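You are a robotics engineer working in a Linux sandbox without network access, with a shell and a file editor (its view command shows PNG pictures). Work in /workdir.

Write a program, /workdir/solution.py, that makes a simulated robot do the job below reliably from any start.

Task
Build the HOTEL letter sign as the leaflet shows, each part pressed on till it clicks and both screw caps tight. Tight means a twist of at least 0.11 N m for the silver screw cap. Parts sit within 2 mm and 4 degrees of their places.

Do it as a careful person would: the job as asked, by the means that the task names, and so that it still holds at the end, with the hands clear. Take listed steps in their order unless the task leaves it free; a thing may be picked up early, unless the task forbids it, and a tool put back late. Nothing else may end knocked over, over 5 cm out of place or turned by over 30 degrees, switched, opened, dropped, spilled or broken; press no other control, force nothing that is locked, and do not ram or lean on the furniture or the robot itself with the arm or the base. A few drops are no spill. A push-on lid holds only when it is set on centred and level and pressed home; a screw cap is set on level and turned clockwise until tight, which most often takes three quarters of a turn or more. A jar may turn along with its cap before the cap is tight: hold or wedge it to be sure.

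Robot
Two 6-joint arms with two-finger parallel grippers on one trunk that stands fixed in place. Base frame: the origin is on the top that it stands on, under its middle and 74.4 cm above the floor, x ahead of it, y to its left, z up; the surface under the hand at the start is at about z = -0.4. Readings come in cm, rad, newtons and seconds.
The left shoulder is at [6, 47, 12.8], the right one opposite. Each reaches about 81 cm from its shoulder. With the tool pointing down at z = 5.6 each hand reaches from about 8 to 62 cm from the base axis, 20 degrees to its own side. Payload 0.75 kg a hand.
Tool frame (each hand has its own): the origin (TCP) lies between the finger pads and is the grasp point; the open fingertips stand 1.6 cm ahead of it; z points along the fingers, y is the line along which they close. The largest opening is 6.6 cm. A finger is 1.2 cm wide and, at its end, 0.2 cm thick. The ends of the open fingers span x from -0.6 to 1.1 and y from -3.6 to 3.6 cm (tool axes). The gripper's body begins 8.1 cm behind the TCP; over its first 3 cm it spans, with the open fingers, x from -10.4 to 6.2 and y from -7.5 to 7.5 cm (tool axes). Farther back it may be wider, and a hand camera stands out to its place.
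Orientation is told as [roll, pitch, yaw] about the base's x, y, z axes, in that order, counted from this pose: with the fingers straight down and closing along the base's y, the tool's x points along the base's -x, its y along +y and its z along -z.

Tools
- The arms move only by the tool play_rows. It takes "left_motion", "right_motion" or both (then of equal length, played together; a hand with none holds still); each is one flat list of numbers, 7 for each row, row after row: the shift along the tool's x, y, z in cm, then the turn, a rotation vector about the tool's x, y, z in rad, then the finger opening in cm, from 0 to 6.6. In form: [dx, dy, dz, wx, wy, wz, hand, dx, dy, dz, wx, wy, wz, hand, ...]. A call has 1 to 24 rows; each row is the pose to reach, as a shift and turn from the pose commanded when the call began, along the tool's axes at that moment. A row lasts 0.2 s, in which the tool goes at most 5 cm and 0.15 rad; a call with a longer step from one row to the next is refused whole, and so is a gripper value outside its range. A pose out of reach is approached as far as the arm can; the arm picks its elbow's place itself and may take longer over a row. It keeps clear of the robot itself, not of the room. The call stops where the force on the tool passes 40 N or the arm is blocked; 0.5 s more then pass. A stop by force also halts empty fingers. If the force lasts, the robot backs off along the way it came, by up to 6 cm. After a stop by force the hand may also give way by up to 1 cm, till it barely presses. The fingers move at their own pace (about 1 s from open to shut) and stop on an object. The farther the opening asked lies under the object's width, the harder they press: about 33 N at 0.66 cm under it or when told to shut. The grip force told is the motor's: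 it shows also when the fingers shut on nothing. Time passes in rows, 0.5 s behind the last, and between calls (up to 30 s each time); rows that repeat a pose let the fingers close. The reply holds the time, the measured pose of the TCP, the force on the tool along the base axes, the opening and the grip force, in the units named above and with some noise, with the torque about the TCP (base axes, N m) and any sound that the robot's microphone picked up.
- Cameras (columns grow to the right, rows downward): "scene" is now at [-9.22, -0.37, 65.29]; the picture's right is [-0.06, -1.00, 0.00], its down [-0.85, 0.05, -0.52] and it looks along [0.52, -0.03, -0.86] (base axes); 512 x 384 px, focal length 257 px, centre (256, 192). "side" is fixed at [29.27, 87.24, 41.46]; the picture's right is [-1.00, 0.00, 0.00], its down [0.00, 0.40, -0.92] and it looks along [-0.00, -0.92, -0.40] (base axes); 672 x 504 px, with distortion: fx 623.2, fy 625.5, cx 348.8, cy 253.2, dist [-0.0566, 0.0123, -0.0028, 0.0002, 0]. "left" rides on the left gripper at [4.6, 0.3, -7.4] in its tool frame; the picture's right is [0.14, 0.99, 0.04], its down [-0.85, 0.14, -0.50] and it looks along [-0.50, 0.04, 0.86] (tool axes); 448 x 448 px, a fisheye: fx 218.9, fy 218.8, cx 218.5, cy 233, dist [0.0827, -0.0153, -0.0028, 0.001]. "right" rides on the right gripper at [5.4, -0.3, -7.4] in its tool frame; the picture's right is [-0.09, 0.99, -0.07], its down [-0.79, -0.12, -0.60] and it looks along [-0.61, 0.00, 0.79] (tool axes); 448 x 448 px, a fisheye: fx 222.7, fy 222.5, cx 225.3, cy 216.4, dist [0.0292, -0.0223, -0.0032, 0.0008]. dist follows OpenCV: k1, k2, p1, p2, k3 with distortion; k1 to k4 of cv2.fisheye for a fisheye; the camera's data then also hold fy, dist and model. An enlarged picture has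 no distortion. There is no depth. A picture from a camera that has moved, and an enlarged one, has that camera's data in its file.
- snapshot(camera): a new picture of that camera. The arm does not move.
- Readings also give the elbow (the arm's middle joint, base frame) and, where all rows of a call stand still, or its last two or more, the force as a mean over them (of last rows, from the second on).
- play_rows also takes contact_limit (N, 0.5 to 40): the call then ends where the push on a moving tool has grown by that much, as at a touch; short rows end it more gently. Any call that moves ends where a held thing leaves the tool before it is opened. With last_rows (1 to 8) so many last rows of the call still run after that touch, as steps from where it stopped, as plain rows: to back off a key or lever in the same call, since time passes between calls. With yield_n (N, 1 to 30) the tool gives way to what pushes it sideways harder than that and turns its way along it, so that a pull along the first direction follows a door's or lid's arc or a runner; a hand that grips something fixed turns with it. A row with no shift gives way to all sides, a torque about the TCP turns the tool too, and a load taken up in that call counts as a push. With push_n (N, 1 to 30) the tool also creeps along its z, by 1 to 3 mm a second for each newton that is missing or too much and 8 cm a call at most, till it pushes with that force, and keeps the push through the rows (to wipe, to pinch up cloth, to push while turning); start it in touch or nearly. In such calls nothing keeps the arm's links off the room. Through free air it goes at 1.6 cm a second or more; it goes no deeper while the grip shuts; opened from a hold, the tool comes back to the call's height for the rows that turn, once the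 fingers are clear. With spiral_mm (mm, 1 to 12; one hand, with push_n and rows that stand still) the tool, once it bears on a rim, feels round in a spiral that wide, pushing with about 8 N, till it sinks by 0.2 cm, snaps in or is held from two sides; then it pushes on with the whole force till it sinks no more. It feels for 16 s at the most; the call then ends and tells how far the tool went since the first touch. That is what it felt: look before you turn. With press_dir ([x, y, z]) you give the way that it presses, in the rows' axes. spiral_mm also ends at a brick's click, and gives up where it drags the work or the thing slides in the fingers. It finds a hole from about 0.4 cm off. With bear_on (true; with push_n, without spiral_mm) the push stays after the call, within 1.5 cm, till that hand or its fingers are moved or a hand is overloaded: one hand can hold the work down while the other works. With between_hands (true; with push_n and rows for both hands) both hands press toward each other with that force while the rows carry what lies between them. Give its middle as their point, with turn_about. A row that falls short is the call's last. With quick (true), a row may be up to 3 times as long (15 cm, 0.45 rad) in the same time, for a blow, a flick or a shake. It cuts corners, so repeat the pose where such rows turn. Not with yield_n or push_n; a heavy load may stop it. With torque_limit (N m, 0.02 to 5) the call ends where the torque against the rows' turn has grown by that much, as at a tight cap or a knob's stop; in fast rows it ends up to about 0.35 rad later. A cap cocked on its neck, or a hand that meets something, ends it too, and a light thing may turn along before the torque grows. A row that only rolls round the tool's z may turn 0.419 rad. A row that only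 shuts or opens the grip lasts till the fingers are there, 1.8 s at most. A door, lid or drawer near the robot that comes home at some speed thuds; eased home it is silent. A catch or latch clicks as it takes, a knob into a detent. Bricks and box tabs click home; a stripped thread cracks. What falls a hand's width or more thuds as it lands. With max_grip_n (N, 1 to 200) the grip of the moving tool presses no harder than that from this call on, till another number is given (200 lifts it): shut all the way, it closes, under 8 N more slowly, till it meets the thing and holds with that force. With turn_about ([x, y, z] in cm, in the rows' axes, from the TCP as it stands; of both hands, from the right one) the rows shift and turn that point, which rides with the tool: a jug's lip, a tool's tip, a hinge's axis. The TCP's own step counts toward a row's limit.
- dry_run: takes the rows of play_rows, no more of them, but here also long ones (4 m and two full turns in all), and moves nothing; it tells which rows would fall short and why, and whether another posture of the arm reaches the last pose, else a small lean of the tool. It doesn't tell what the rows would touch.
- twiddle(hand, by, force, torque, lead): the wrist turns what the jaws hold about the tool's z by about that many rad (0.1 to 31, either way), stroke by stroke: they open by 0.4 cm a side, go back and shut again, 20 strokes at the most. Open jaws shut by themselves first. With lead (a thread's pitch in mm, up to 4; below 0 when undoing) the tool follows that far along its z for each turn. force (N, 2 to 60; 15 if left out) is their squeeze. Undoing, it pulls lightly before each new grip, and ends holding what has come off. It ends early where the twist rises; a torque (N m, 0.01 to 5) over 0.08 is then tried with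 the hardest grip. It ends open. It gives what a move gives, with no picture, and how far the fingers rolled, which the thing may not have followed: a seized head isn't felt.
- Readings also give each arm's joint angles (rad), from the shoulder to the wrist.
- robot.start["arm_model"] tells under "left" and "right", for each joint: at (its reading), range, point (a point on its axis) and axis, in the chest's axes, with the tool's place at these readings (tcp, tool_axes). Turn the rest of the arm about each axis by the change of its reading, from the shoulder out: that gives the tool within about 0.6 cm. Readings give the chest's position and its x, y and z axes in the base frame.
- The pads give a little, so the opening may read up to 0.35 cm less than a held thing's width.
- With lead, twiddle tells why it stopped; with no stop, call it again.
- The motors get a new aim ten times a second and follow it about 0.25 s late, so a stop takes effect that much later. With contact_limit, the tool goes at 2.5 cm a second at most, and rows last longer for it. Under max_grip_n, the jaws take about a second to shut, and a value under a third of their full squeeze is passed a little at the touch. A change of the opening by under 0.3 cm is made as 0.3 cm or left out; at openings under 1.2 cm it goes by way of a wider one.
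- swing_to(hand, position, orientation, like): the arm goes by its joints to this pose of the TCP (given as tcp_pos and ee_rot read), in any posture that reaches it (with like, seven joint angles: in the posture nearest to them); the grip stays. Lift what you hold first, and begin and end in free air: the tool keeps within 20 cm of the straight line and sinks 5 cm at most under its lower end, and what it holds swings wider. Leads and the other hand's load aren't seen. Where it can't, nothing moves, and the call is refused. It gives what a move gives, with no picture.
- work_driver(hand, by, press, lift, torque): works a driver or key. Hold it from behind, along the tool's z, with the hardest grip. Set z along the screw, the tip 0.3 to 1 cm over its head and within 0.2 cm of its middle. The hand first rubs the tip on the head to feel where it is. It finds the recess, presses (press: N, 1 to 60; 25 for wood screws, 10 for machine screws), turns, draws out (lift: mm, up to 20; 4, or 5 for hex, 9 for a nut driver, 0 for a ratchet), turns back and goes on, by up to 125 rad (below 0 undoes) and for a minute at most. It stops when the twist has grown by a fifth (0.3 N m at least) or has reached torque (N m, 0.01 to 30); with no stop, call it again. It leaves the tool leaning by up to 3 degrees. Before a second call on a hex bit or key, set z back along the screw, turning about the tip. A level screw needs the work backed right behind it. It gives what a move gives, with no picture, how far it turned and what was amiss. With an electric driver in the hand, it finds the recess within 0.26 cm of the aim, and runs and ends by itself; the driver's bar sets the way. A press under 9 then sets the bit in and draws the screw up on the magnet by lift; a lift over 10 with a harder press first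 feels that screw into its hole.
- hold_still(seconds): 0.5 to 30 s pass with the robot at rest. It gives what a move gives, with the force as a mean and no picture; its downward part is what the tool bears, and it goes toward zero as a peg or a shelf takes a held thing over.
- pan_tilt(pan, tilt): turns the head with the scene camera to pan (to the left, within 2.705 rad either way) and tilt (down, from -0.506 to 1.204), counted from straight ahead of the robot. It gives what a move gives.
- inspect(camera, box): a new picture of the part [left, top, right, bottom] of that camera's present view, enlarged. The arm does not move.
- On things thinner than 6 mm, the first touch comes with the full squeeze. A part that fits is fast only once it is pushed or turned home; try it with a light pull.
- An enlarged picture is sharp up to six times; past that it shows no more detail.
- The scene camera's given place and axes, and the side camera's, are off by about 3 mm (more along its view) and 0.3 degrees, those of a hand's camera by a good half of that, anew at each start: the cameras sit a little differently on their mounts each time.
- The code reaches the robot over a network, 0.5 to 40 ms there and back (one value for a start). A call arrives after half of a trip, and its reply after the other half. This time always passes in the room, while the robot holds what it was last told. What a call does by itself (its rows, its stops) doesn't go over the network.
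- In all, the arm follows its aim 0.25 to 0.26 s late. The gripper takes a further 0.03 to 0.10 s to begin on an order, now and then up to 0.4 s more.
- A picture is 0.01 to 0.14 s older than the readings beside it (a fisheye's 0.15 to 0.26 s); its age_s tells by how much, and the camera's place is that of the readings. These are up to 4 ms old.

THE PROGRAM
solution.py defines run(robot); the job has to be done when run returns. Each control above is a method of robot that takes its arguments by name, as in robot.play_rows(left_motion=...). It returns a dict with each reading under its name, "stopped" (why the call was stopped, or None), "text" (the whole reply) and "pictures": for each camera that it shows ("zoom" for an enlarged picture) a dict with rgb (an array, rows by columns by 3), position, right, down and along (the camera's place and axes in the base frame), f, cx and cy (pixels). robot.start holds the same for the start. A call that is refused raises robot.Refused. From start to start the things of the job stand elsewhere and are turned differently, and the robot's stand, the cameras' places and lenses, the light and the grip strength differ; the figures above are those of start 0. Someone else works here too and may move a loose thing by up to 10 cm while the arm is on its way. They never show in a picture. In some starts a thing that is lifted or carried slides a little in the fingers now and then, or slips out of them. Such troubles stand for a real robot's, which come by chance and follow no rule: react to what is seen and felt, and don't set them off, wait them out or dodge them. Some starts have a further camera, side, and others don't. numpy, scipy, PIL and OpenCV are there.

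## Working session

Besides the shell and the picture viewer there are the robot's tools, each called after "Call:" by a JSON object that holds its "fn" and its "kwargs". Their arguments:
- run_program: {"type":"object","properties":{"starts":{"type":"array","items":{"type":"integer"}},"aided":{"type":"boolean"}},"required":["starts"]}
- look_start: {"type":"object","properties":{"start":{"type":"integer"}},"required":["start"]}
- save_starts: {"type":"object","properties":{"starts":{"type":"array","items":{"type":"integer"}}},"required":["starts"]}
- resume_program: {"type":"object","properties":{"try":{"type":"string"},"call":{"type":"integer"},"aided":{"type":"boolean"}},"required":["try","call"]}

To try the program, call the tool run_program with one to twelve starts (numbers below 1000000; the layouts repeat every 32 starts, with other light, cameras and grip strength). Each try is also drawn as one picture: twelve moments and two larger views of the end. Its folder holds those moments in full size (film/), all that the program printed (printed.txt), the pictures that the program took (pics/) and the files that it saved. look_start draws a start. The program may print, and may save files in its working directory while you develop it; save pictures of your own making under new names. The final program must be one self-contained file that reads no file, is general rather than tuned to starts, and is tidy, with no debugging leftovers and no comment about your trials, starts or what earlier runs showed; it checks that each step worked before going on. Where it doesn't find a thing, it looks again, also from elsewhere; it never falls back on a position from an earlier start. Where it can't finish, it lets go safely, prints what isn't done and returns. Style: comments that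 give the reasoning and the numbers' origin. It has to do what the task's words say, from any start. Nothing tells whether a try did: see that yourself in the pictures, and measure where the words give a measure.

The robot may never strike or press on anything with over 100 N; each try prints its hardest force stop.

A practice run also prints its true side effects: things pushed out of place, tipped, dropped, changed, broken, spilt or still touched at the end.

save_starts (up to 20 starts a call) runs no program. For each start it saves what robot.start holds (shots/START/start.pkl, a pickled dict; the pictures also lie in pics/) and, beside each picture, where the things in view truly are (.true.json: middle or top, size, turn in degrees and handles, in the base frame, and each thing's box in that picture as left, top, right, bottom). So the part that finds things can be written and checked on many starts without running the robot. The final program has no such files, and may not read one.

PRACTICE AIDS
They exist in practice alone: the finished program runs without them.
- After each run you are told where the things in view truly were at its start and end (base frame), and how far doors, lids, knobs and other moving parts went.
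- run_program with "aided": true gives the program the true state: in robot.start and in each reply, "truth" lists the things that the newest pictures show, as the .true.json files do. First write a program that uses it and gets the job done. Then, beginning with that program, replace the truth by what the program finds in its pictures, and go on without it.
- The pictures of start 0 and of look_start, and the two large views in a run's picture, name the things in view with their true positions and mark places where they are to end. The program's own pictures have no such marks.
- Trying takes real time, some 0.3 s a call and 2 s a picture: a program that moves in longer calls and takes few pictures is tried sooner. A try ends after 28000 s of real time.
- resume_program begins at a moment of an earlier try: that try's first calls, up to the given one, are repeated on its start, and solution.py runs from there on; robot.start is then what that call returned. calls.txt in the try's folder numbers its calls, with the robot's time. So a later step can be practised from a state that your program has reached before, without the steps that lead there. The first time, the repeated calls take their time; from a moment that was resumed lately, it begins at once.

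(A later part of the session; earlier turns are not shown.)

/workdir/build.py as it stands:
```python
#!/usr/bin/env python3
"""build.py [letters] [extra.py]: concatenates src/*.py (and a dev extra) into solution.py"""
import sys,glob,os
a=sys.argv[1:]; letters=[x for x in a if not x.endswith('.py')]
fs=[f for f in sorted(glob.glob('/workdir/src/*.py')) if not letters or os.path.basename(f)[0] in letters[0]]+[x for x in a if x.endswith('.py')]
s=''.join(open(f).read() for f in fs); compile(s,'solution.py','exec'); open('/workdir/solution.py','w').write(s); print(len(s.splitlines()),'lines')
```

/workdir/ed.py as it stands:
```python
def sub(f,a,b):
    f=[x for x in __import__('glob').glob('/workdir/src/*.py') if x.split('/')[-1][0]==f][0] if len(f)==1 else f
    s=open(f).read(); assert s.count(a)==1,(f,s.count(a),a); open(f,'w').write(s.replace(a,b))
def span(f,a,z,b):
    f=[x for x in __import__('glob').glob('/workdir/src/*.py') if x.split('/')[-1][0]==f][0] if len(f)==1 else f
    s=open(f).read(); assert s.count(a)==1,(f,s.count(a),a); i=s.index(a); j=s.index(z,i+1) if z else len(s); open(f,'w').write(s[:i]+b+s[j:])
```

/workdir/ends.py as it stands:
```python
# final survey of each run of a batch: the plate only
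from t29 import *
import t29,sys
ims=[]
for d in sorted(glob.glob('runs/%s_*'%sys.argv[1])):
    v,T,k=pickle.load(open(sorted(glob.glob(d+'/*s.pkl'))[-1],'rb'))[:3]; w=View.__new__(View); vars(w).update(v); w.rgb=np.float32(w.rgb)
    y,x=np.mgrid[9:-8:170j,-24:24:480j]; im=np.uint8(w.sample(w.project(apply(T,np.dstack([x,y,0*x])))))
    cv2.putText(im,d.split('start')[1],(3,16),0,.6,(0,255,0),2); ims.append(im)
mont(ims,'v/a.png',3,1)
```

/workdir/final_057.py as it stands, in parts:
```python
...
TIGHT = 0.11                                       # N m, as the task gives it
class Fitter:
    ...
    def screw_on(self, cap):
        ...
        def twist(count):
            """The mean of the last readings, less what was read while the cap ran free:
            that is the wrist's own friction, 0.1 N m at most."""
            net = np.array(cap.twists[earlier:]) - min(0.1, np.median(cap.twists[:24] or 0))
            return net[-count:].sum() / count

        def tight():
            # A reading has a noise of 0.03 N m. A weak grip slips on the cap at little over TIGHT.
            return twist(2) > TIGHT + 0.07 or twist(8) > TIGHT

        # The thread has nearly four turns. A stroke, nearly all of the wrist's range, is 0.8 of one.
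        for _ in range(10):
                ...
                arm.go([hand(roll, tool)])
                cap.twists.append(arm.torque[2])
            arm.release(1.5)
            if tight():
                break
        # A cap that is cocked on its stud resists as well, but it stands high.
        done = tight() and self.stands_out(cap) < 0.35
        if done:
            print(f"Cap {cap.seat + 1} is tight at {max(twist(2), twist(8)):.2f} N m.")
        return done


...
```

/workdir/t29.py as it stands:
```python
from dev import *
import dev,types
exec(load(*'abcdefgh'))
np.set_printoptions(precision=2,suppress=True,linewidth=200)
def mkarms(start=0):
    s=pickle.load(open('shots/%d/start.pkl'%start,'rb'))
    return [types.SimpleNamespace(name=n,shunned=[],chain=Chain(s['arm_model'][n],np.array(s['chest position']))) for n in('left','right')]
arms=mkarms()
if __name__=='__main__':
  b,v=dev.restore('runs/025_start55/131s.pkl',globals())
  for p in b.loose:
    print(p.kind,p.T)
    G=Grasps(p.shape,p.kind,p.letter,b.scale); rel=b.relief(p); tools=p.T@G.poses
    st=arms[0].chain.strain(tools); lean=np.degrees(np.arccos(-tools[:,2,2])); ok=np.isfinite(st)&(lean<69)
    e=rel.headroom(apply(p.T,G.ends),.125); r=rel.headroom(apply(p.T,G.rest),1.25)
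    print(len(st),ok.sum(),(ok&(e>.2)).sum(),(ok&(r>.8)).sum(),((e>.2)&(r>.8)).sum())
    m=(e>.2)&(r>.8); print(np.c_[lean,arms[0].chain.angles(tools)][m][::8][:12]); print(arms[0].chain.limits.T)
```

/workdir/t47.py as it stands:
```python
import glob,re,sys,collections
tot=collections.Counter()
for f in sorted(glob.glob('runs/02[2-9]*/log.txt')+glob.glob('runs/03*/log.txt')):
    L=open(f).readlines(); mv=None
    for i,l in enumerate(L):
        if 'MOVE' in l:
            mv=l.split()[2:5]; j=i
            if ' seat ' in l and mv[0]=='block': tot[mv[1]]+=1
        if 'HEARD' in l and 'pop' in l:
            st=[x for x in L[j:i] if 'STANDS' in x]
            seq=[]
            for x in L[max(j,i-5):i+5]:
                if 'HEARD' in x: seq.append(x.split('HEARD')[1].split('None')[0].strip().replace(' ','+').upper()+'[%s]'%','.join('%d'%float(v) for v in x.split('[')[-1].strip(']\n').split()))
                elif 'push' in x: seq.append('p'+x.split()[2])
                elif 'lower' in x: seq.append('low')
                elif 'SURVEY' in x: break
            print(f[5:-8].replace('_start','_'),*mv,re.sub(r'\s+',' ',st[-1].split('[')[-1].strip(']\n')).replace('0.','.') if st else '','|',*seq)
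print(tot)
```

View /workdir/v/a.png

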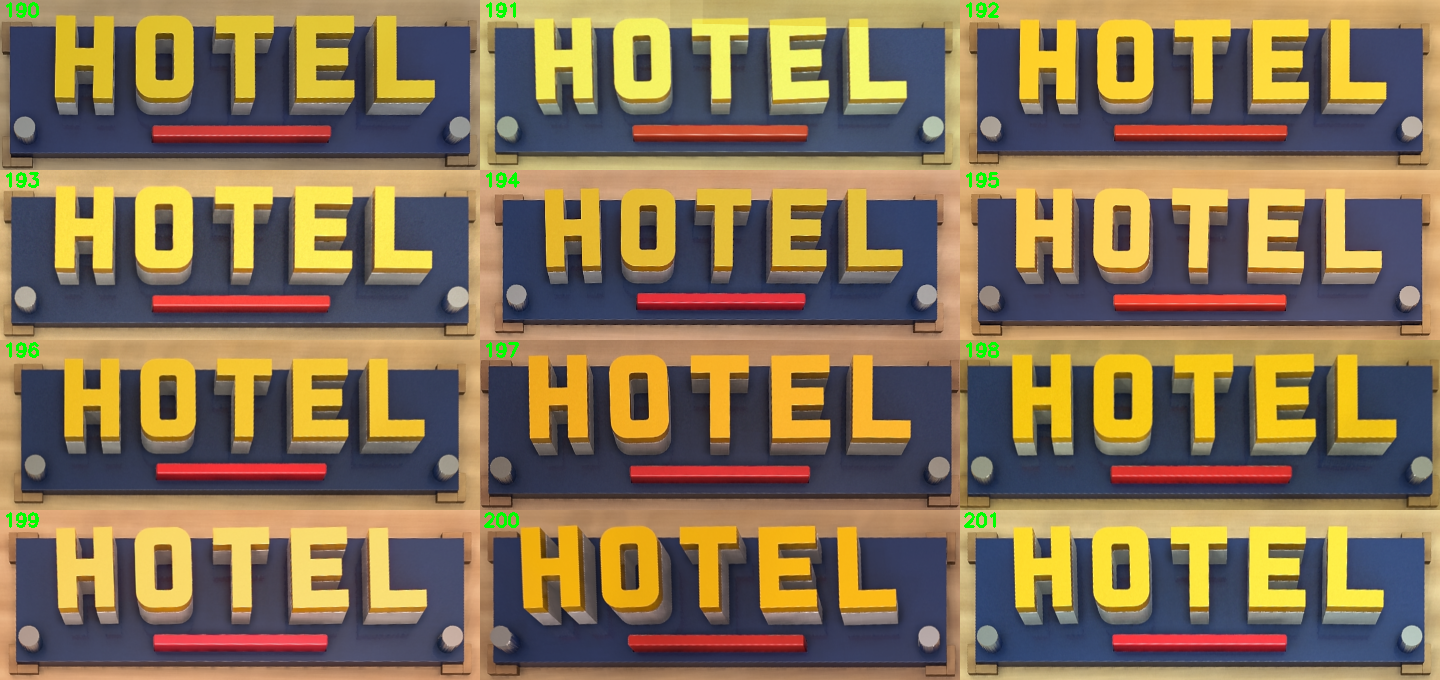

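```bash
cd /workdir && for s in 200 201 190; do echo $s; awk '{if($4!=p){if(p)printf "%d%s ",n,substr(p,1,2); n=0; if($4=="inspect")printf "\n[t=%s #%s] ",$2,$1} p=$4;n++}' runs/057_start$s/calls.txt | awk '{s=""; for(i=1;i<=16&&i<=NF;i++) s=s" "$i; e=""; for(i=NF-13;i<=NF;i++) if(i>16) e=e" "$i; print s" ... "e}'; done; grep -l "come loose" runs/0[345]*/log.txt; python3 t47.py 2>/dev/null | tail -25 | cut -c1-170
```

```text
200
 1ho 1sn 1ho 1sn 2sw 1pa 1sn ... 
 [t=5.9 #9] 12in 1pl 2sn 1pl 1sn 1pl 1sn 2pl 2sn 1pl 1sn 1pl 1sn 2pl ...  7pl 1sn 1pl 1sn 3pl 1sn 1pl 1sn 5pl 1sn 6pl 1sw 1pl 1sn
 [t=355.1 #201] 12in 1pl 1sn 1pl 1sn 5pl 1sn 1pl 1sn 6pl 1sn 5pl 1sw 1pl ...  1sn
 [t=402.8 #240] 12in 1pl 1sn 1pl 1sn 4pl 1sn 1pl 1sn 7pl 1sn 6pl 1sn 1pl ...  3pl 1sn 1pl 1sn 14pl 1sn 19pl 1sn 21pl 1sn 14pl 1sn 1pl 1sn
 [t=1219.7 #700] ... 
201
 1ho 1sn 1ho 1sn 2sw 1pa 1sn ... 
 [t=6.7 #9] 12in 1pl 2sn 1pl 1sn 1pl 1sn 2pl 2sn 1pl 1sn 1pl 1sn 2pl ...  8pl 1sn 1pl 1sn 4pl 1sn 2pl 1sn 6pl 1sn 6pl 1sw 1pl 1sn
 [t=562.8 #290] 12in 1pl 1sn 1pl 1sn 4pl 1sn 2pl 1sn 7pl 1sn 6pl 1sn 3pl ...  1pl 1sn 16pl 1sn 19pl 1sn 20pl 1sn 20pl 1sn 8pl 1sn 1pl 1sn
 [t=1558.8 #837] ... 
190
 1ho 1sn 1ho 1sn 2sw 1pa 1sn ... 
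 [t=6.4 #9] 12in 1pl 2sn 1pl 1sn 1pl 1sn 2pl 2sn 1pl 1sn 1pl 1sn 2pl ...  1sn 1pl 1sn 4pl 1sn 2pl 1sn 5pl 1sn 2pl 1sw 1pl 1sn
 [t=104.7 #60] 12in 1pl 1sn 2pl 1sw 1pl 1sn ... 
 [t=121.6 #79] 12in 1sn ... 
 [t=125.5 #92] 12in 1pl 1sn 1pl 1sn 3pl 1sn 1pl 1sn 5pl 1sn 8pl 1sn 2pl ...  1pl 1sn 3pl 1sn 2pl 1sn 7pl 1sn 9pl 1sn 9pl 1sw 1pl 1sn
 [t=377.5 #236] 12in 1pl 1sn 2pl 1sn 4pl 1sn 2pl 1sn 7pl 1sn 7pl 1sn 2pl ...  2pl 1sn 1pl 1sn 5pl 1sn 7pl 1sn 1pl 1sn 7pl 1sw 1pl 1sn
 [t=809.3 #478] 12in 1pl 1sn 1pl 1sn 5pl 1sn 1pl 1sn 5pl 1sn 7pl 1sn 1pl ...  4pl 1sn 1pl 1sn 16pl 1sn 21pl 1sn 19pl 1sn 16pl 1sn 1pl 1sn
 [t=1527.8 #895] ... 
runs/031_start72/log.txt
runs/031_start76/log.txt
runs/031_start85/log.txt
runs/031_start87/log.txt
runs/032_start103/log.txt
runs/033_start115/log.txt
runs/033_start126/log.txt
runs/034_start108/log.txt
runs/034_start112/log.txt
runs/036_start117/log.txt
runs/036_start135/log.txt
runs/036_start140/log.txt
runs/041_start149/log.txt
runs/045_start167/log.txt
runs/045_start177/log.txt
runs/050_start169/log.txt
runs/055_start2026/log.txt
031_72 block O left  .03 .04 .14 . . -.01 | low low p18 SNAP,+POP[2,0,23] SNAP[2,-4,23]
031_76 block H left  .05 .03 .11 -. . .  | low low SNAP[1,2,16] p18 POP[-1,1,0] SNAP[0,0,0]
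031_85 block E right  .02 -.03 .11 -. -. .  | low low SNAP,+POP[-3,0,18] SNAP[-3,-3,22]
031_87 block O left -.05 -.01 .13 -.01 -.01 -.  | low low SNAP[0,0,15] p18 POP[0,0,-1] SNAP[-1,1,0]
032_103 block H left  .06 .02 .2 .01 -. -.  | low low p18 SNAP,+POP[2,0,25] SNAP[0,0,-1]
033_115 block E right  .03 -.04 .14 -.01 . .  | low low p18 SNAP,+POP[-1,3,25] SNAP[0,0,-1]
033_115 block L right  .03 -.02 .2 -. . .  | low low p18 SNAP,+POP[0,3,24] SNAP[0,0,-1]
033_126 block H left  .03 .06 .16 -. -. .  | low low SNAP[0,-1,16] p18 POP[0,0,0] SNAP[-1,2,1]
034_108 block H left .07 .05 .13 . .01 .01 | low low SNAP[2,-2,16] p18 POP[-1,1,0] SNAP[0,0,-1]
034_112 block L right .05 .01 .13 . . .01 | low low p18 SNAP,+POP[0,2,21] SNAP[0,0,-3]
034_112 block E right  .01 -.05 .1 -. -. .  | low low SNAP[-2,1,17] p18 POP[0,0,-1] SNAP[0,-1,0]
036_117 module right [  | POP[-1,-1,1] low
036_117 module right [  | POP[1,0,1] low
036_117 module right [  | POP[0,-1,0] low
036_117 module right [  | POP[0,-1,0] low
036_117 module right [  | POP[-1,-1,0] low
036_117 module right [  | POP[0,0,1] low
036_117 module right [  | POP[0,-1,0] low
036_117 module right [26.63  | POP[1,0,0] low
036_117 module right [  | POP[0,0,1] low
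036_117 module right [26.65  | POP[-1,-2,1] low
036_117 module right [  | POP[0,0,1] low
036_135 block H left  .06 .03 .16 -. -. .01 | low p18 p24 SNAP[1,-1,27] p29 POP[-1,2,0] SNAP[0,1,0]
036_140 block O left  .05 .03 .16 -. . .  | low p18 p24 SNAP[2,-1,30] p29 POP[0,2,-1] SNAP[0,0,0]
Counter({'E': 110, 'O': 109, 'T': 109, 'H': 108, 'L': 106})
```

```bash
cd /workdir && python3 - <<'E'
from ed import *
sub('i','''            # A reading has a noise of 0.03 N m. A weak grip slips on the cap at little over TIGHT.
            return twist(2) > TIGHT + 0.07 or twist(8) > TIGHT
''','''            # A reading has a noise of 0.03 N m. A weak grip slips on the cap at little over
            # TIGHT; that counts once it has lasted for more than a stroke, so with two grips.
            return twist(2) > TIGHT + 0.07 or twist(20) > TIGHT
''')
sub('i','max(twist(2), twist(8))','max(twist(2), twist(20))')
E
./build.py x/hooks.py
```

```text
2500 lines
```

Call:
{"fn": "run_program", "kwargs": {"starts": [202,203,204,205,206,207,208,209,210,211,212,213]}}

```text
start 202: the program ran to its end; ended at 1427 s after 800 calls; force stops 0; side effects: none; picture: runs/058_start202/film.png
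truly, at the start (base frame, cm): grey light module middle [47.1, 33.2, 0.4], turned -135.0 degrees; grey light module middle [48.0, 17.0, 1.3], turned 37.0 degrees; grey light module middle [50.0, 6.3, 1.2], turned 58.0 degrees; grey light module middle [48.4, -0.6, 1.3], turned 112.0 degrees; grey light module middle [47.4, -8.7, 1.2], turned 159.0 degrees; white letter h block middle [39.7, 2.5, 1.9], turned 83.0 degrees; white letter o block middle [37.6, -5.5, 1.9], turned -36.0 degrees; white letter t block middle [53.6, 22.1, 1.7], turned -107.0 degrees; white letter e block middle [39.1, 10.7, 1.9], turned 73.0 degrees; white letter l block middle [36.5, 23.9, 1.9], turned 105.0 degrees; yellow letter h face middle [44.3, -45.0, 0.8], turned -159.0 degrees; yellow letter o face middle [21.7, -38.8, 1.1], turned -115.0 degrees; yellow letter t face middle [39.0, -13.6, 1.1], turned 86.0 degrees; yellow letter e face middle [33.9, -35.8, 1.1], turned 132.0 degrees; yellow letter l face middle [38.3, -22.8, 1.1], turned 151.0 degrees; red light bar middle [46.1, -24.1, 1.4], turned 78.0 degrees
truly, at the end (base frame, cm): grey light module middle [27.9, -5.9, 2.0], turned 89.0 degrees; grey light module middle [28.2, 10.3, 2.0], turned 89.0 degrees; grey light module middle [27.7, -18.7, 2.0], turned -92.0 degrees; grey light module middle [28.1, 3.1, 2.0], turned 89.0 degrees; grey light module middle [27.8, -11.5, 2.0], turned -92.0 degrees; white letter h block middle [28.2, 8.6, 3.0], turned -91.0 degrees; white letter o block middle [28.0, 1.3, 3.0], turned -91.0 degrees; white letter t block middle [27.9, -5.9, 3.0], turned -92.0 degrees; white letter e block middle [27.8, -13.2, 3.0], turned -92.0 degrees; white letter l block middle [27.6, -20.4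, 3.0], turned -92.0 degrees; yellow letter h face middle [28.2, 8.6, 4.3], turned 89.0 degrees; yellow letter o face middle [28.0, 1.3, 4.3], turned -92.0 degrees; yellow letter t face middle [27.9, -5.9, 4.3], turned -92.0 degrees; yellow letter e face middle [27.8, -13.2, 4.3], turned -93.0 degrees; yellow letter l face middle [27.6, -20.4, 4.3], turned -92.0 degrees; red light bar middle [22.1, -5.8, 2.1], turned -91.0 degrees
Cap 1 is tight at 0.19 N m.
Cap 2 is tight at 0.20 N m.
The sign is built.

start 203: the program ran to its end; ended at 1632 s after 905 calls; force stops 0; side effects: none; picture: runs/058_start203/film.png
truly, at the start (base frame, cm): grey light module middle [39.6, 31.6, 0.1], turned 160.0 degrees; grey light module middle [50.1, 12.2, 1.1], turned 71.0 degrees; grey light module middle [50.5, 7.2, 1.1], turned -56.0 degrees; grey light module middle [51.5, -13.3, 0.9], turned -110.0 degrees; grey light module middle [49.9, -5.5, 1.1], turned 41.0 degrees; white letter h block middle [43.6, -0.5, 1.6], turned 76.0 degrees; white letter o block middle [42.3, -9.0, 1.6], turned 165.0 degrees; white letter t block middle [53.4, 30.1, 0.8], turned -63.0 degrees; white letter e block middle [43.7, 8.3, 1.6], turned 87.0 degrees; white letter l block middle [44.4, 17.5, 1.6], turned 20.0 degrees; yellow letter h face middle [42.1, -16.9, 0.8], turned 89.0 degrees; yellow letter o face middle [47.1, -41.4, 0.8], turned 26.0 degrees; yellow letter t face middle [24.8, -37.8, 0.8], turned 141.0 degrees; yellow letter e face middle [41.9, -24.9, 0.8], turned 76.0 degrees; yellow letter l face middle [33.0, -36.7, 0.8], turned 24.0 degrees; red light bar middle [51.4, -25.5, 1.2], turned 84.0 degrees
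truly, at the end (base frame, cm): grey light module middle [30.7, 0.5, 1.7], turned -92.0 degrees; grey light module middle [30.9, 7.8, 1.7], turned -92.0 degrees; grey light module middle [30.3, -14.2, 1.7], turned 88.0 degrees; grey light module middle [30.5, -8.6, 1.7], turned 89.0 degrees; grey light module middle [30.1, -21.5, 1.7], turned -91.0 degrees; white letter h block middle [30.9, 6.0, 2.8], turned -92.0 degrees; white letter o block middle [30.7, -1.3, 2.8], turned 88.0 degrees; white letter t block middle [30.5, -8.6, 2.8], turned -90.0 degrees; white letter e block middle [30.3, -15.9, 2.8], turned -92.0 degrees; white letter l block middle [30.1, -23.2, 2.8], turned -91.0 degrees; yellow letter h face middle [30.9, 6.0, 4.0], turned -93.0 degrees; yellow letter o face middle [30.7, -1.3, 4.0], turned 88.0 degrees; yellow letter t face middle [30.5, -8.6, 4.0], turned -91.0 degrees; yellow letter e face middle [30.3, -15.9, 4.0], turned -92.0 degrees; yellow letter l face middle [30.1, -23.2, 4.0], turned -91.0 degrees; red light bar middle [24.7, -8.4, 1.8], turned 88.0 degrees
Cap 1 is tight at 0.20 N m.
Cap 2 is tight at 0.20 N m.
The sign is built.

start 204: the program ran to its end; ended at 1422 s after 803 calls; force stops 0; side effects: none; picture: runs/058_start204/film.png
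truly, at the start (base frame, cm): grey light module middle [45.6, 40.6, 0.2], turned -43.0 degrees; grey light module middle [45.4, 25.3, 1.2], turned -71.0 degrees; grey light module middle [45.8, 17.1, 1.2], turned 133.0 degrees; grey light module middle [49.4, 9.3, 1.2], turned -40.0 degrees; grey light module middle [46.3, 1.8, 1.2], turned -30.0 degrees; white letter h block middle [38.7, 8.2, 1.8], turned 93.0 degrees; white letter o block middle [36.0, 34.2, 1.8], turned 85.0 degrees; white letter t block middle [37.1, 16.7, 1.8], turned 166.0 degrees; white letter e block middle [38.6, 0.4, 1.8], turned 95.0 degrees; white letter l block middle [37.0, 26.6, 1.8], turned 103.0 degrees; yellow letter h face middle [38.8, -30.6, 1.0], turned 137.0 degrees; yellow letter o face middle [39.3, -9.0, 1.0], turned 163.0 degrees; yellow letter t face middle [41.7, -40.9, 0.5], turned 70.0 degrees; yellow letter e face middle [21.5, -36.0, 1.0], turned -122.0 degrees; yellow letter l face middle [42.1, -20.9, 1.0], turned 159.0 degrees; red light bar middle [50.6, -12.9, 1.3], turned 100.0 degrees
truly, at the end (base frame, cm): grey light module middle [27.8, -6.8, 1.9], turned 96.0 degrees; grey light module middle [26.4, 8.2, 1.9], turned -84.0 degrees; grey light module middle [27.3, -1.1, 1.9], turned -84.0 degrees; grey light module middle [25.7, 15.7, 1.9], turned 96.0 degrees; grey light module middle [28.6, -14.4, 1.9], turned -84.0 degrees; white letter h block middle [25.9, 14.0, 3.0], turned 97.0 degrees; white letter o block middle [26.6, 6.4, 3.0], turned 96.0 degrees; white letter t block middle [27.3, -1.1, 3.0], turned -85.0 degrees; white letter e block middle [28.0, -8.6, 3.0], turned -84.0 degrees; white letter l block middle [28.7, -16.1, 3.0],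 turned -83.0 degrees; yellow letter h face middle [25.9, 14.0, 4.3], turned -83.0 degrees; yellow letter o face middle [26.6, 6.4, 4.3], turned -83.0 degrees; yellow letter t face middle [27.3, -1.1, 4.3], turned -84.0 degrees; yellow letter e face middle [28.0, -8.6, 4.3], turned -83.0 degrees; yellow letter l face middle [28.7, -16.1, 4.3], turned -83.0 degrees; red light bar middle [21.3, -1.7, 2.0], turned 95.0 degrees
Cap 1 is tight at 0.20 N m.
Cap 2 is tight at 0.18 N m.
The sign is built.

start 205: the program ran to its end; ended at 1478 s after 819 calls; force stops 0; side effects: none; picture: runs/058_start205/film.png
truly, at the start (base frame, cm): grey light module middle [44.7, 33.4, 0.5], turned 132.0 degrees; grey light module middle [46.3, 16.6, 1.5], turned 163.0 degrees; grey light module middle [50.1, -1.1, 1.4], turned 65.0 degrees; grey light module middle [51.1, -14.2, 1.4], turned -173.0 degrees; grey light module middle [48.9, -5.4, 1.4], turned -175.0 degrees; white letter h block middle [41.1, 1.4, 2.1], turned 81.0 degrees; white letter o block middle [40.1, -6.6, 2.1], turned -134.0 degrees; white letter t block middle [33.4, 32.8, 1.7], turned 158.0 degrees; white letter e block middle [42.9, 10.3, 2.1], turned -155.0 degrees; white letter l block middle [30.7, 22.7, 2.1], turned 65.0 degrees; yellow letter h face middle [21.9, -41.6, 1.3], turned -87.0 degrees; yellow letter o face middle [33.7, -40.2, 1.3], turned -177.0 degrees; yellow letter t face middle [40.6, -14.6, 1.3], turned 120.0 degrees; yellow letter e face middle [41.0, -22.7, 1.3], turned 92.0 degrees; yellow letter l face middle [40.1, -31.7, 1.3], turned -170.0 degrees; red light bar middle [47.7, -22.9, 1.6], turned 95.0 degrees
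truly, at the end (base frame, cm): grey light module middle [28.2, -7.3, 2.2], turned 93.0 degrees; grey light module middle [27.4, 9.3, 2.2], turned -87.0 degrees; grey light module middle [27.7, 1.9, 2.2], turned 93.0 degrees; grey light module middle [28.5, -12.9, 2.2], turned 94.0 degrees; grey light module middle [28.8, -20.3, 2.2], turned 93.0 degrees; white letter h block middle [27.4, 7.6, 3.2], turned -87.0 degrees; white letter o block middle [27.8, 0.1, 3.2], turned 93.0 degrees; white letter t block middle [28.2, -7.3, 3.2], turned -87.0 degrees; white letter e block middle [28.5, -14.7, 3.2], turned -86.0 degrees; white letter l block middle [28.9, -22.1, 3.2], turned -87.0 degrees; yellow letter h face middle [27.4, 7.6, 4.5], turned -88.0 degrees; yellow letter o face middle [27.8, 0.1, 4.5], turned 94.0 degrees; yellow letter t face middle [28.2, -7.3, 4.5], turned -86.0 degrees; yellow letter e face middle [28.5, -14.7, 4.5], turned -85.0 degrees; yellow letter l face middle [28.9, -22.1, 4.5], turned -86.0 degrees; red light bar middle [22.3, -7.5, 2.3], turned -87.0 degrees
Cap 1 is tight at 0.21 N m.
Cap 2 is tight at 0.21 N m.
The sign is built.

start 206: the program ran to its end; ended at 1445 s after 835 calls; force stops 0; side effects: none; picture: runs/058_start206/film.png
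truly, at the start (base frame, cm): grey light module middle [48.2, 31.8, 1.1], turned 24.0 degrees; grey light module middle [46.9, 15.3, 1.1], turned 77.0 degrees; grey light module middle [50.6, 6.3, 1.1], turned 24.0 degrees; grey light module middle [48.4, 0.4, 1.1], turned -9.0 degrees; grey light module middle [50.5, -5.4, 1.1], turned -137.0 degrees; white letter h block middle [38.9, 4.4, 1.7], turned -87.0 degrees; white letter o block middle [39.2, -3.4, 1.7], turned -77.0 degrees; white letter t block middle [38.7, 13.1, 1.7], turned 107.0 degrees; white letter e block middle [37.0, 21.7, 1.7], turned 19.0 degrees; white letter l block middle [40.7, 29.8, 1.7], turned 68.0 degrees; yellow letter h face middle [44.6, -41.0, 0.9], turned 57.0 degrees; yellow letter o face middle [42.0, -29.4, 0.9], turned 127.0 degrees; yellow letter t face middle [43.8, -18.7, 0.9], turned 99.0 degrees; yellow letter e face middle [34.2, -44.6, 0.6], turned 153.0 degrees; yellow letter l face middle [40.5, -12.2, 0.9], turned -93.0 degrees; red light bar middle [51.1, -20.7, 1.2], turned 85.0 degrees
truly, at the end (base frame, cm): grey light module middle [27.8, 4.1, 1.8], turned 96.0 degrees; grey light module middle [26.9, 11.7, 1.8], turned -84.0 degrees; grey light module middle [28.8, -5.2, 1.8], turned 96.0 degrees; grey light module middle [30.2, -18.5, 1.8], turned 96.0 degrees; grey light module middle [29.4, -11.0, 1.8], turned 96.0 degrees; white letter h block middle [27.1, 9.9, 2.9], turned -84.0 degrees; white letter o block middle [28.0, 2.4, 2.9], turned -84.0 degrees; white letter t block middle [28.8, -5.2, 2.9], turned -84.0 degrees; white letter e block middle [29.6, -12.8, 2.9], turned -84.0 degrees; white letter l block middle [30.4, -20.3, 2.9], turned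 -83.0 degrees; yellow letter h face middle [27.1, 9.9, 4.2], turned -83.0 degrees; yellow letter o face middle [28.0, 2.4, 4.2], turned 96.0 degrees; yellow letter t face middle [28.8, -5.2, 4.2], turned -83.0 degrees; yellow letter e face middle [29.6, -12.8, 4.2], turned -84.0 degrees; yellow letter l face middle [30.4, -20.3, 4.2], turned -83.0 degrees; red light bar middle [22.8, -5.9, 1.9], turned -84.0 degrees
Cap 1 is tight at 0.18 N m.
Cap 2 is tight at 0.19 N m.
The sign is built.

start 207: the program ran to its end; ended at 5517 s after 1325 calls; force stops 1, the hardest at 40 N; side effects: none; picture: runs/058_start207/film.png
truly, at the start (base frame, cm): grey light module middle [42.2, 31.5, 0.9], turned -102.0 degrees; grey light module middle [45.6, 15.0, 0.9], turned -145.0 degrees; grey light module middle [43.0, 12.7, 0.9], turned 7.0 degrees; grey light module middle [43.7, -19.9, 0.9], turned 12.0 degrees; grey light module middle [41.8, 18.1, 0.9], turned -74.0 degrees; white letter h block middle [37.5, 5.8, 1.5], turned 174.0 degrees; white letter o block middle [37.8, -2.1, 1.5], turned 89.0 degrees; white letter t block middle [35.5, 32.9, 1.5], turned -25.0 degrees; white letter e block middle [50.1, 25.0, 1.1], turned 2.0 degrees; white letter l block middle [32.7, 19.3, 1.5], turned 152.0 degrees; yellow letter h face middle [42.5, -45.8, -0.1], turned -26.0 degrees; yellow letter o face middle [37.4, -11.2, 0.7], turned -140.0 degrees; yellow letter t face middle [37.6, -18.4, 0.7], turned 95.0 degrees; yellow letter e face middle [30.7, -43.0, 0.4], turned 174.0 degrees; yellow letter l face middle [37.8, -35.9, 0.7], turned -98.0 degrees; red light bar middle [47.8, -17.3, 1.1], turned 103.0 degrees
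truly, at the end (base frame, cm): grey light module middle [23.9, 6.2, 1.6], turned -86.0 degrees; grey light module middle [24.8, -8.7, 1.6], turned 93.0 degrees; grey light module middle [24.5, -3.0, 1.6], turned 94.0 degrees; grey light module middle [25.3, -16.1, 1.6], turned -87.0 degrees; grey light module middle [23.4, 13.6, 1.6], turned 94.0 degrees; white letter h block middle [23.5, 11.9, 2.7], turned -86.0 degrees; white letter o block middle [24.0, 4.4, 2.7], turned 93.0 degrees; white letter t block middle [24.5, -3.0, 2.7], turned -86.0 degrees; white letter e block middle [56.2, 17.5, 0.6], turned -103.0 degrees; white letter l block middle [25.4, -17.9, 2.7], turned -87.0 degrees; yellow letter h face middle [42.5, -45.8, -0.1], turned -26.0 degrees; yellow letter o face middle [37.3, -11.2, 0.7], turned -140.0 degrees; yellow letter t face middle [37.6, -18.4, 0.7], turned 95.0 degrees; yellow letter e face middle [30.6, -43.1, 0.4], turned 174.0 degrees; yellow letter l face middle [37.8, -35.9, 0.7], turned -98.0 degrees; red light bar middle [47.7, -17.3, 1.1], turned 103.0 degrees
Not done: block 4, face 1, face 2, face 3, face 4, face 5, bar 1, cap 1, cap 2

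start 208: the program ran to its end; ended at 1549 s after 880 calls; force stops 0; side effects: none; picture: runs/058_start208/film.png
truly, at the start (base frame, cm): grey light module middle [48.9, 31.1, 1.4], turned -82.0 degrees; grey light module middle [48.5, 16.7, 1.5], turned -170.0 degrees; grey light module middle [46.3, 9.0, 1.4], turned -22.0 degrees; grey light module middle [44.8, 18.1, 1.4], turned -10.0 degrees; grey light module middle [51.5, 7.0, 1.4], turned -84.0 degrees; white letter h block middle [42.3, 25.5, 2.1], turned 171.0 degrees; white letter o block middle [41.6, 5.1, 2.1], turned 56.0 degrees; white letter t block middle [43.5, -1.9, 2.1], turned 105.0 degrees; white letter e block middle [38.9, 37.2, 1.2], turned -99.0 degrees; white letter l block middle [41.0, 13.0, 2.1], turned 71.0 degrees; yellow letter h face middle [49.8, -36.2, 1.3], turned -33.0 degrees; yellow letter o face middle [43.3, -9.8, 1.3], turned -49.0 degrees; yellow letter t face middle [44.5, -27.7, 1.3], turned -26.0 degrees; yellow letter e face middle [34.1, -43.6, 0.9], turned -107.0 degrees; yellow letter l face middle [42.4, -19.7, 1.3], turned -86.0 degrees; red light bar middle [51.4, -19.5, 1.6], turned 114.0 degrees
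truly, at the end (base frame, cm): grey light module middle [30.3, -3.7, 2.2], turned 94.0 degrees; grey light module middle [29.2, 12.6, 2.2], turned -86.0 degrees; grey light module middle [30.7, -9.3, 2.2], turned 95.0 degrees; grey light module middle [29.7, 5.3, 2.2], turned -86.0 degrees; grey light module middle [31.2, -16.5, 2.2], turned 94.0 degrees; white letter h block middle [29.3, 10.9, 3.2], turned -86.0 degrees; white letter o block middle [29.8, 3.6, 3.2], turned 94.0 degrees; white letter t block middle [30.3, -3.7, 3.2], turned -85.0 degrees; white letter e block middle [30.8, -11.0, 3.2], turned -85.0 degrees; white letter l block middle [31.4, -18.3, 3.2], turned -85.0 degrees; yellow letter h face middle [29.3, 10.9, 4.5], turned 94.0 degrees; yellow letter o face middle [29.8, 3.6, 4.5], turned 95.0 degrees; yellow letter t face middle [30.3, -3.7, 4.5], turned -84.0 degrees; yellow letter e face middle [30.8, -11.0, 4.5], turned -84.0 degrees; yellow letter l face middle [31.4, -18.3, 4.5], turned -85.0 degrees; red light bar middle [24.5, -4.1, 2.3], turned 94.0 degrees
Cap 2 is tight at 0.19 N m.
Cap 1 is tight at 0.20 N m.
The sign is built.

start 209: the program ran to its end; ended at 1320 s after 779 calls; force stops 0; side effects: none; picture: runs/058_start209/film.png
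truly, at the start (base frame, cm): grey light module middle [47.3, 25.3, 1.1], turned -53.0 degrees; grey light module middle [48.7, 17.3, 1.1], turned -100.0 degrees; grey light module middle [48.0, 12.1, 1.1], turned -137.0 degrees; grey light module middle [47.9, 5.2, 1.1], turned -44.0 degrees; grey light module middle [49.7, -8.8, 1.1], turned 166.0 degrees; white letter h block middle [39.9, 3.0, 1.7], turned 2.0 degrees; white letter o block middle [41.7, -4.9, 1.7], turned -91.0 degrees; white letter t block middle [42.8, 34.7, 1.3], turned -104.0 degrees; white letter e block middle [39.9, 21.8, 1.7], turned 53.0 degrees; white letter l block middle [40.4, 11.6, 1.7], turned 104.0 degrees; yellow letter h face middle [33.1, -45.1, 0.6], turned 145.0 degrees; yellow letter o face middle [47.9, -39.7, 0.9], turned 95.0 degrees; yellow letter t face middle [20.0, -35.3, 0.9], turned -115.0 degrees; yellow letter e face middle [40.2, -14.9, 0.9], turned -82.0 degrees; yellow letter l face middle [39.4, -23.0, 0.9], turned 98.0 degrees; red light bar middle [48.3, -22.0, 1.2], turned 97.0 degrees
truly, at the end (base frame, cm): grey light module middle [27.7, 3.7, 1.8], turned -88.0 degrees; grey light module middle [28.0, -5.6, 1.8], turned -88.0 degrees; grey light module middle [27.4, 11.3, 1.8], turned -88.0 degrees; grey light module middle [28.2, -11.3, 1.8], turned -87.0 degrees; grey light module middle [28.4, -18.9, 1.8], turned 93.0 degrees; white letter h block middle [27.5, 9.5, 2.9], turned 93.0 degrees; white letter o block middle [27.7, 1.9, 2.9], turned -87.0 degrees; white letter t block middle [28.0, -5.6, 2.9], turned -88.0 degrees; white letter e block middle [28.3, -13.1, 2.9], turned -87.0 degrees; white letter l block middle [28.5, -20.6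, 2.9], turned -86.0 degrees; yellow letter h face middle [27.5, 9.5, 4.2], turned 93.0 degrees; yellow letter o face middle [27.7, 1.9, 4.2], turned 93.0 degrees; yellow letter t face middle [28.0, -5.6, 4.2], turned -87.0 degrees; yellow letter e face middle [28.3, -13.1, 4.2], turned -86.0 degrees; yellow letter l face middle [28.5, -20.6, 4.2], turned -86.0 degrees; red light bar middle [22.0, -5.8, 1.9], turned 92.0 degrees
Cap 1 is tight at 0.19 N m.
Cap 2 is tight at 0.19 N m.
The sign is built.

start 210: the program ran to its end; ended at 1407 s after 786 calls; force stops 0; side effects: none; picture: runs/058_start210/film.png
truly, at the start (base frame, cm): grey light module middle [38.2, 33.0, 1.0], turned -1.0 degrees; grey light module middle [50.5, 24.0, 1.1], turned 106.0 degrees; grey light module middle [50.9, 16.5, 1.0], turned -58.0 degrees; grey light module middle [49.5, 7.0, 1.1], turned -126.0 degrees; grey light module middle [52.4, -2.0, 1.0], turned 142.0 degrees; white letter h block middle [47.0, 35.6, 1.7], turned -151.0 degrees; white letter o block middle [42.5, 1.3, 1.7], turned 44.0 degrees; white letter t block middle [42.3, 8.7, 1.7], turned -90.0 degrees; white letter e block middle [37.4, 40.9, 1.3], turned -1.0 degrees; white letter l block middle [42.3, 18.3, 1.7], turned 13.0 degrees; yellow letter h face middle [44.1, -24.1, 0.9], turned 14.0 degrees; yellow letter o face middle [43.8, -15.3, 0.9], turned -94.0 degrees; yellow letter t face middle [22.2, -29.2, 0.9], turned -10.0 degrees; yellow letter e face middle [43.4, -8.0, 0.9], turned 92.0 degrees; yellow letter l face middle [46.7, -35.4, 0.9], turned -153.0 degrees; red light bar middle [50.3, -15.5, 1.2], turned 89.0 degrees
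truly, at the end (base frame, cm): grey light module middle [29.9, -12.6, 1.7], turned 90.0 degrees; grey light module middle [30.2, 17.4, 1.7], turned 90.0 degrees; grey light module middle [30.0, 0.6, 1.7], turned -90.0 degrees; grey light module middle [30.1, 9.9, 1.7], turned -90.0 degrees; grey light module middle [30.0, -5.1, 1.7], turned 90.0 degrees; white letter h block middle [30.2, 15.6, 2.8], turned -89.0 degrees; white letter o block middle [30.1, 8.1, 2.8], turned 89.0 degrees; white letter t block middle [30.0, 0.6, 2.8], turned -90.0 degrees; white letter e block middle [30.0, -6.9, 2.8], turned -89.0 degrees; white letter l block middle [29.9, -14.4, 2.8], turned -90.0 degrees; yellow letter h face middle [30.2, 15.6, 4.1], turned 91.0 degrees; yellow letter o face middle [30.1, 8.1, 4.1], turned 90.0 degrees; yellow letter t face middle [30.0, 0.6, 4.1], turned -90.0 degrees; yellow letter e face middle [30.0, -6.9, 4.1], turned -89.0 degrees; yellow letter l face middle [29.9, -14.4, 4.1], turned -89.0 degrees; red light bar middle [24.1, 0.6, 1.9], turned -90.0 degrees
Cap 1 is tight at 0.23 N m.
Cap 2 is tight at 0.24 N m.
The sign is built.

start 211: the program ran to its end; ended at 1529 s after 906 calls; force stops 0; side effects: none; picture: runs/058_start211/film.png
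truly, at the start (base frame, cm): grey light module middle [43.7, 40.0, 0.6], turned 138.0 degrees; grey light module middle [44.2, 22.4, 1.5], turned 132.0 degrees; grey light module middle [47.8, 16.9, 1.5], turned -49.0 degrees; grey light module middle [46.9, 5.1, 1.5], turned -4.0 degrees; grey light module middle [49.7, -2.1, 1.5], turned 35.0 degrees; white letter h block middle [39.3, 16.6, 2.2], turned -135.0 degrees; white letter o block middle [40.1, -0.7, 2.2], turned 100.0 degrees; white letter t block middle [38.3, 8.3, 2.2], turned 82.0 degrees; white letter e block middle [51.0, 30.3, 2.0], turned -65.0 degrees; white letter l block middle [31.8, 28.3, 2.2], turned 13.0 degrees; yellow letter h face middle [41.2, -18.6, 1.3], turned 69.0 degrees; yellow letter o face middle [39.7, -9.9, 1.3], turned 77.0 degrees; yellow letter t face middle [21.6, -33.4, 1.3], turned 16.0 degrees; yellow letter e face middle [39.3, -25.3, 1.3], turned -114.0 degrees; yellow letter l face middle [39.4, -35.8, 1.3], turned 119.0 degrees; red light bar middle [48.7, -15.8, 1.4], turned 84.0 degrees
truly, at the end (base frame, cm): grey light module middle [25.6, 15.4, 2.2], turned 94.0 degrees; grey light module middle [26.7, -1.8, 2.2], turned 94.0 degrees; grey light module middle [26.1, 7.7, 2.2], turned 94.0 degrees; grey light module middle [27.5, -15.3, 2.2], turned 93.0 degrees; grey light module middle [27.0, -7.6, 2.2], turned 94.0 degrees; white letter h block middle [25.7, 13.6, 3.3], turned -85.0 degrees; white letter o block middle [26.2, 5.9, 3.3], turned -86.0 degrees; white letter t block middle [26.7, -1.8, 3.3], turned -86.0 degrees; white letter e block middle [27.2, -9.4, 3.3], turned -85.0 degrees; white letter l block middle [27.6, -17.1, 3.3], turned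 -86.0 degrees; yellow letter h face middle [25.7, 13.6, 4.7], turned 95.0 degrees; yellow letter o face middle [26.2, 5.9, 4.7], turned -86.0 degrees; yellow letter t face middle [26.7, -1.8, 4.7], turned -85.0 degrees; yellow letter e face middle [27.2, -9.4, 4.7], turned -84.0 degrees; yellow letter l face middle [27.6, -17.1, 4.7], turned -85.0 degrees; red light bar middle [20.6, -2.1, 2.4], turned 93.0 degrees
Cap 1 is tight at 0.21 N m.
Cap 2 is tight at 0.17 N m.
The sign is built.

start 212: the program ran to its end; ended at 1583 s after 887 calls; force stops 0; side effects: none; picture: runs/058_start212/film.png
truly, at the start (base frame, cm): grey light module middle [26.2, 37.0, 0.2], turned 86.0 degrees; grey light module middle [41.2, 21.2, 1.0], turned 26.0 degrees; grey light module middle [43.3, 12.2, 1.0], turned -116.0 degrees; grey light module middle [44.8, 7.3, 1.0], turned 176.0 degrees; grey light module middle [42.1, 16.6, 1.0], turned -112.0 degrees; white letter h block middle [34.4, 7.0, 1.6], turned -87.0 degrees; white letter o block middle [26.0, 28.7, 1.6], turned -149.0 degrees; white letter t block middle [37.6, 36.0, 1.6], turned -148.0 degrees; white letter e block middle [33.1, 16.7, 1.6], turned 20.0 degrees; white letter l block middle [35.1, -1.1, 1.6], turned 87.0 degrees; yellow letter h face middle [35.8, -9.2, 0.8], turned 96.0 degrees; yellow letter o face middle [37.0, -18.0, 0.8], turned 64.0 degrees; yellow letter t face middle [42.3, -39.3, 0.6], turned 31.0 degrees; yellow letter e face middle [24.1, -42.1, 0.5], turned 125.0 degrees; yellow letter l face middle [25.1, -33.0, 0.8], turned -5.0 degrees; red light bar middle [45.8, -16.2, 0.9], turned 97.0 degrees
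truly, at the end (base frame, cm): grey light module middle [23.0, -2.1, 1.7], turned -86.0 degrees; grey light module middle [24.1, -15.2, 1.7], turned 95.0 degrees; grey light module middle [23.4, -7.8, 1.7], turned -85.0 degrees; grey light module middle [21.6, 14.5, 1.7], turned 94.0 degrees; white letter h block middle [21.8, 12.7, 2.8], turned -86.0 degrees; white letter o block middle [22.4, 5.3, 2.8], turned -85.0 degrees; white letter t block middle [23.0, -2.1, 2.8], turned -86.0 degrees; white letter e block middle [23.6, -9.5, 2.8], turned -85.0 degrees; white letter l block middle [24.2, -17.0, 2.8], turned -85.0 degrees; yellow letter h face middle [21.8, 12.7, 4.1], turned -86.0 degrees; yellow letter o face middle [22.4, 5.3, 4.1], turned 95.0 degrees; yellow letter t face middle [23.0, -2.1, 4.1], turned -85.0 degrees; yellow letter e face middle [23.6, -9.5, 4.1], turned -85.0 degrees; yellow letter l face middle [24.2, -17.0, 4.1], turned -85.0 degrees; red light bar middle [17.1, -2.6, 1.8], turned 95.0 degrees; silver screw cap middle [19.0, -23.3, 2.2], turned 147.0 degrees
Cap 1 is tight at 0.20 N m.
Cap 2 is tight at 0.20 N m.
The sign is built.

start 213: the program ran to its end; ended at 1274 s after 747 calls; force stops 0; side effects: none; picture: runs/058_start213/film.png
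truly, at the start (base frame, cm): grey light module middle [35.1, 25.4, 1.3], turned -76.0 degrees; grey light module middle [47.5, 16.6, 1.3], turned 136.0 degrees; grey light module middle [45.9, 9.5, 1.3], turned 43.0 degrees; grey light module middle [34.6, -22.4, 1.3], turned 175.0 degrees; grey light module middle [46.2, -5.1, 1.3], turned -141.0 degrees; white letter h block middle [39.7, 1.6, 1.9], turned 89.0 degrees; white letter o block middle [40.2, -6.5, 1.9], turned 26.0 degrees; white letter t block middle [50.0, 34.3, 1.4], turned 127.0 degrees; white letter e block middle [38.5, 18.9, 1.9], turned 97.0 degrees; white letter l block middle [36.9, 11.4, 1.9], turned -102.0 degrees; yellow letter h face middle [17.4, -37.5, 1.0], turned -173.0 degrees; yellow letter o face middle [37.9, -15.3, 1.1], turned 84.0 degrees; yellow letter t face middle [43.4, -23.9, 1.1], turned -163.0 degrees; yellow letter e face middle [46.2, -46.1, 0.8], turned -68.0 degrees; yellow letter l face middle [36.4, -40.1, 1.1], turned -93.0 degrees; red light bar middle [49.0, -20.4, 1.4], turned 94.0 degrees
truly, at the end (base frame, cm): grey light module middle [26.4, -6.8, 2.0], turned 92.0 degrees; grey light module middle [25.9, 9.8, 2.0], turned -89.0 degrees; grey light module middle [26.1, 2.3, 2.0], turned 91.0 degrees; grey light module middle [26.8, -19.9, 2.0], turned 93.0 degrees; grey light module middle [26.6, -12.5, 2.0], turned 93.0 degrees; white letter h block middle [26.0, 8.0, 3.1], turned -89.0 degrees; white letter o block middle [26.2, 0.6, 3.1], turned -88.0 degrees; white letter t block middle [26.4, -6.8, 3.1], turned -89.0 degrees; white letter e block middle [26.7, -14.2, 3.1], turned -87.0 degrees; white letter l block middle [26.9, -21.7,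 3.1], turned -87.0 degrees; yellow letter h face middle [26.0, 8.0, 4.4], turned 90.0 degrees; yellow letter o face middle [26.2, 0.6, 4.4], turned 93.0 degrees; yellow letter t face middle [26.4, -6.8, 4.4], turned -88.0 degrees; yellow letter e face middle [26.7, -14.2, 4.4], turned -86.0 degrees; yellow letter l face middle [26.9, -21.7, 4.4], turned -87.0 degrees; red light bar middle [20.5, -7.0, 2.1], turned -88.0 degrees
Cap 1 is tight at 0.19 N m.
Cap 2 is tight at 0.21 N m.
The sign is built.
```

```bash
cd /workdir && export OMP_NUM_THREADS=1 OPENBLAS_NUM_THREADS=1; ./chk 058 2>&1 | cut -c1-260; grep -E "MOVE block E|MISHAP|HEARD.*stopp" runs/058_start207/log.txt | cut -c1-130 | head -24; python3 ends.py 058 && echo ok
```

```text
202: 
203: 144 fingers didn't get the par|661 isn't where it was|
204: 
205: 1068 isn't where it was|
206: 119 has just been moved|
207: 423 l:held thing left the tool|493 l:40 N |839 isn't where it was|849 there is no way to grasp t|1194 has just been moved|1460 isn't where it was|1730 isn't where it was|2008 isn't where it was|2287 isn't where it was|
208: 979 l:held thing left the tool|
209: 447 l:held thing left the tool|572 a fitted part has come loo|650 a fitted part has come loo|
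210: 
211: 650 a fitted part has come loo|922 has just been moved|980 fingers didn't get the par|1370 isn't in its seat|
212: 934 has just been moved|
213: 1051 l:held thing left the too|
058_start20  405 MOVE block T left [35.7 push [] stands [] ['stopped in row 8 (left']
058_start20  958 MOVE face H left [15.36 push [] stands [] ['stopped in row 13 (lef']
058_start20  430 MOVE block T left [41.8 push [] stands [] ['stopped in row 5 (left']
16 16 16 16 16 9 16 16 16 16 16 16 
5:25,27 5:24,30 5:30,25 5:28,27 5:19,37 6:28,24 5:29,27 5:31,26 6:28,24 6:18,35 5:24,29 6:30,24 4:27,29 5:33,23 4:31,29 4:26,37 5:36,22 6:25,26 5:30,24 5:31,22 5:17,36 4:35,23 
 423    HEARD None stopped in row 8 (left hand): the held thing left the tool; the commanded pose is now the measured one [ 2.  -1
 423 MISHAP stopped in row 8 (left hand): the held thing left the tool; the commanded pose is now the measured one
 477 MOVE block E left [50.52 24.96  1.09] -> [35.58 -0.94  1.5 ] stage lean 14 10 w 5.40 cost 4.0 wall 859
 493    HEARD None stopped in row 1 (left hand): the force on the tool passed its limit at 40 N (the readings are from after the s
 493 MISHAP stopped in row 1 (left hand): the force on the tool passed its limit at 40 N (the readings are from after the stop); t
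 796 MOVE block E right [29.96 -9.43  5.43] -> [34.95 -3.18  1.5 ] stage lean 48 50 w 5.40 cost 7.0 wall 1398
 825 MOVE block E right [28.84 -9.88  6.59] -> [34.95 -3.18  1.5 ] stage lean 49 40 w 4.82 cost 5.5 wall 1422
 828 MOVE block E right [ 28.75 -10.48   5.37] -> [34.95 -3.18  1.5 ] stage lean 50 40 w 5.40 cost 5.8 wall 1426
 830 MOVE block E right [ 28.3  -10.38   6.63] -> [34.95 -3.18  1.5 ] stage lean 48 40 w 4.82 cost 5.4 wall 1430
 833 MOVE block E right [ 28.59 -10.59   5.37] -> [ 23.96 -31.65   1.5 ] stage lean 60 30 w 4.82 cost 5.7 wall 1434
 839 MISHAP the part isn't where it was
 849 MISHAP there is no way to grasp the block
1149 MOVE block E right [ 29.6  -11.22   6.3 ] -> [  9.01 -10.19   0.68] stage lean 47 50 w 5.40 cost 6.3 wall 2028
1178 MOVE block E right [ 28.76 -11.19   6.79] -> [36.91 -2.24  1.5 ] stage lean 46 40 w 4.82 cost 5.4 wall 2054
1181 MOVE block E right [ 28.95 -12.04   5.74] -> [36.91 -2.24  1.5 ] stage lean 46 40 w 4.82 cost 5.4 wall 2059
1184 MOVE block E right [ 28.94 -12.12   6.59] -> [36.91 -2.24  1.5 ] stage lean 45 40 w 4.82 cost 5.4 wall 2064
1194 MISHAP the part has just been moved
1448 MOVE block E right [ 26.41 -12.28   3.67] -> [ 25.18 -10.77   2.56] seat lean 17 0 w 4.82 cost 0.6 wall 2517
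1460 MISHAP the part isn't where it was
1718 MOVE block E right [ 29.56 -10.41   5.78] -> [34.95 -3.18  1.5 ] stage lean 58 40 w 5.40 cost 7.8 wall 2964
1730 MISHAP the part isn't where it was
1983 MOVE block E right [ 26.01 -10.22   5.9 ] -> [34.95 -3.18  1.5 ] stage lean 40 40 w 4.82 cost 5.2 wall 3414
2008 MISHAP the part isn't where it was
2259 MOVE block E right [ 29.68 -12.16   5.96] -> [36.91 -2.24  1.5 ] stage lean 53 30 w 4.82 cost 5.0 wall 3875
ok
```

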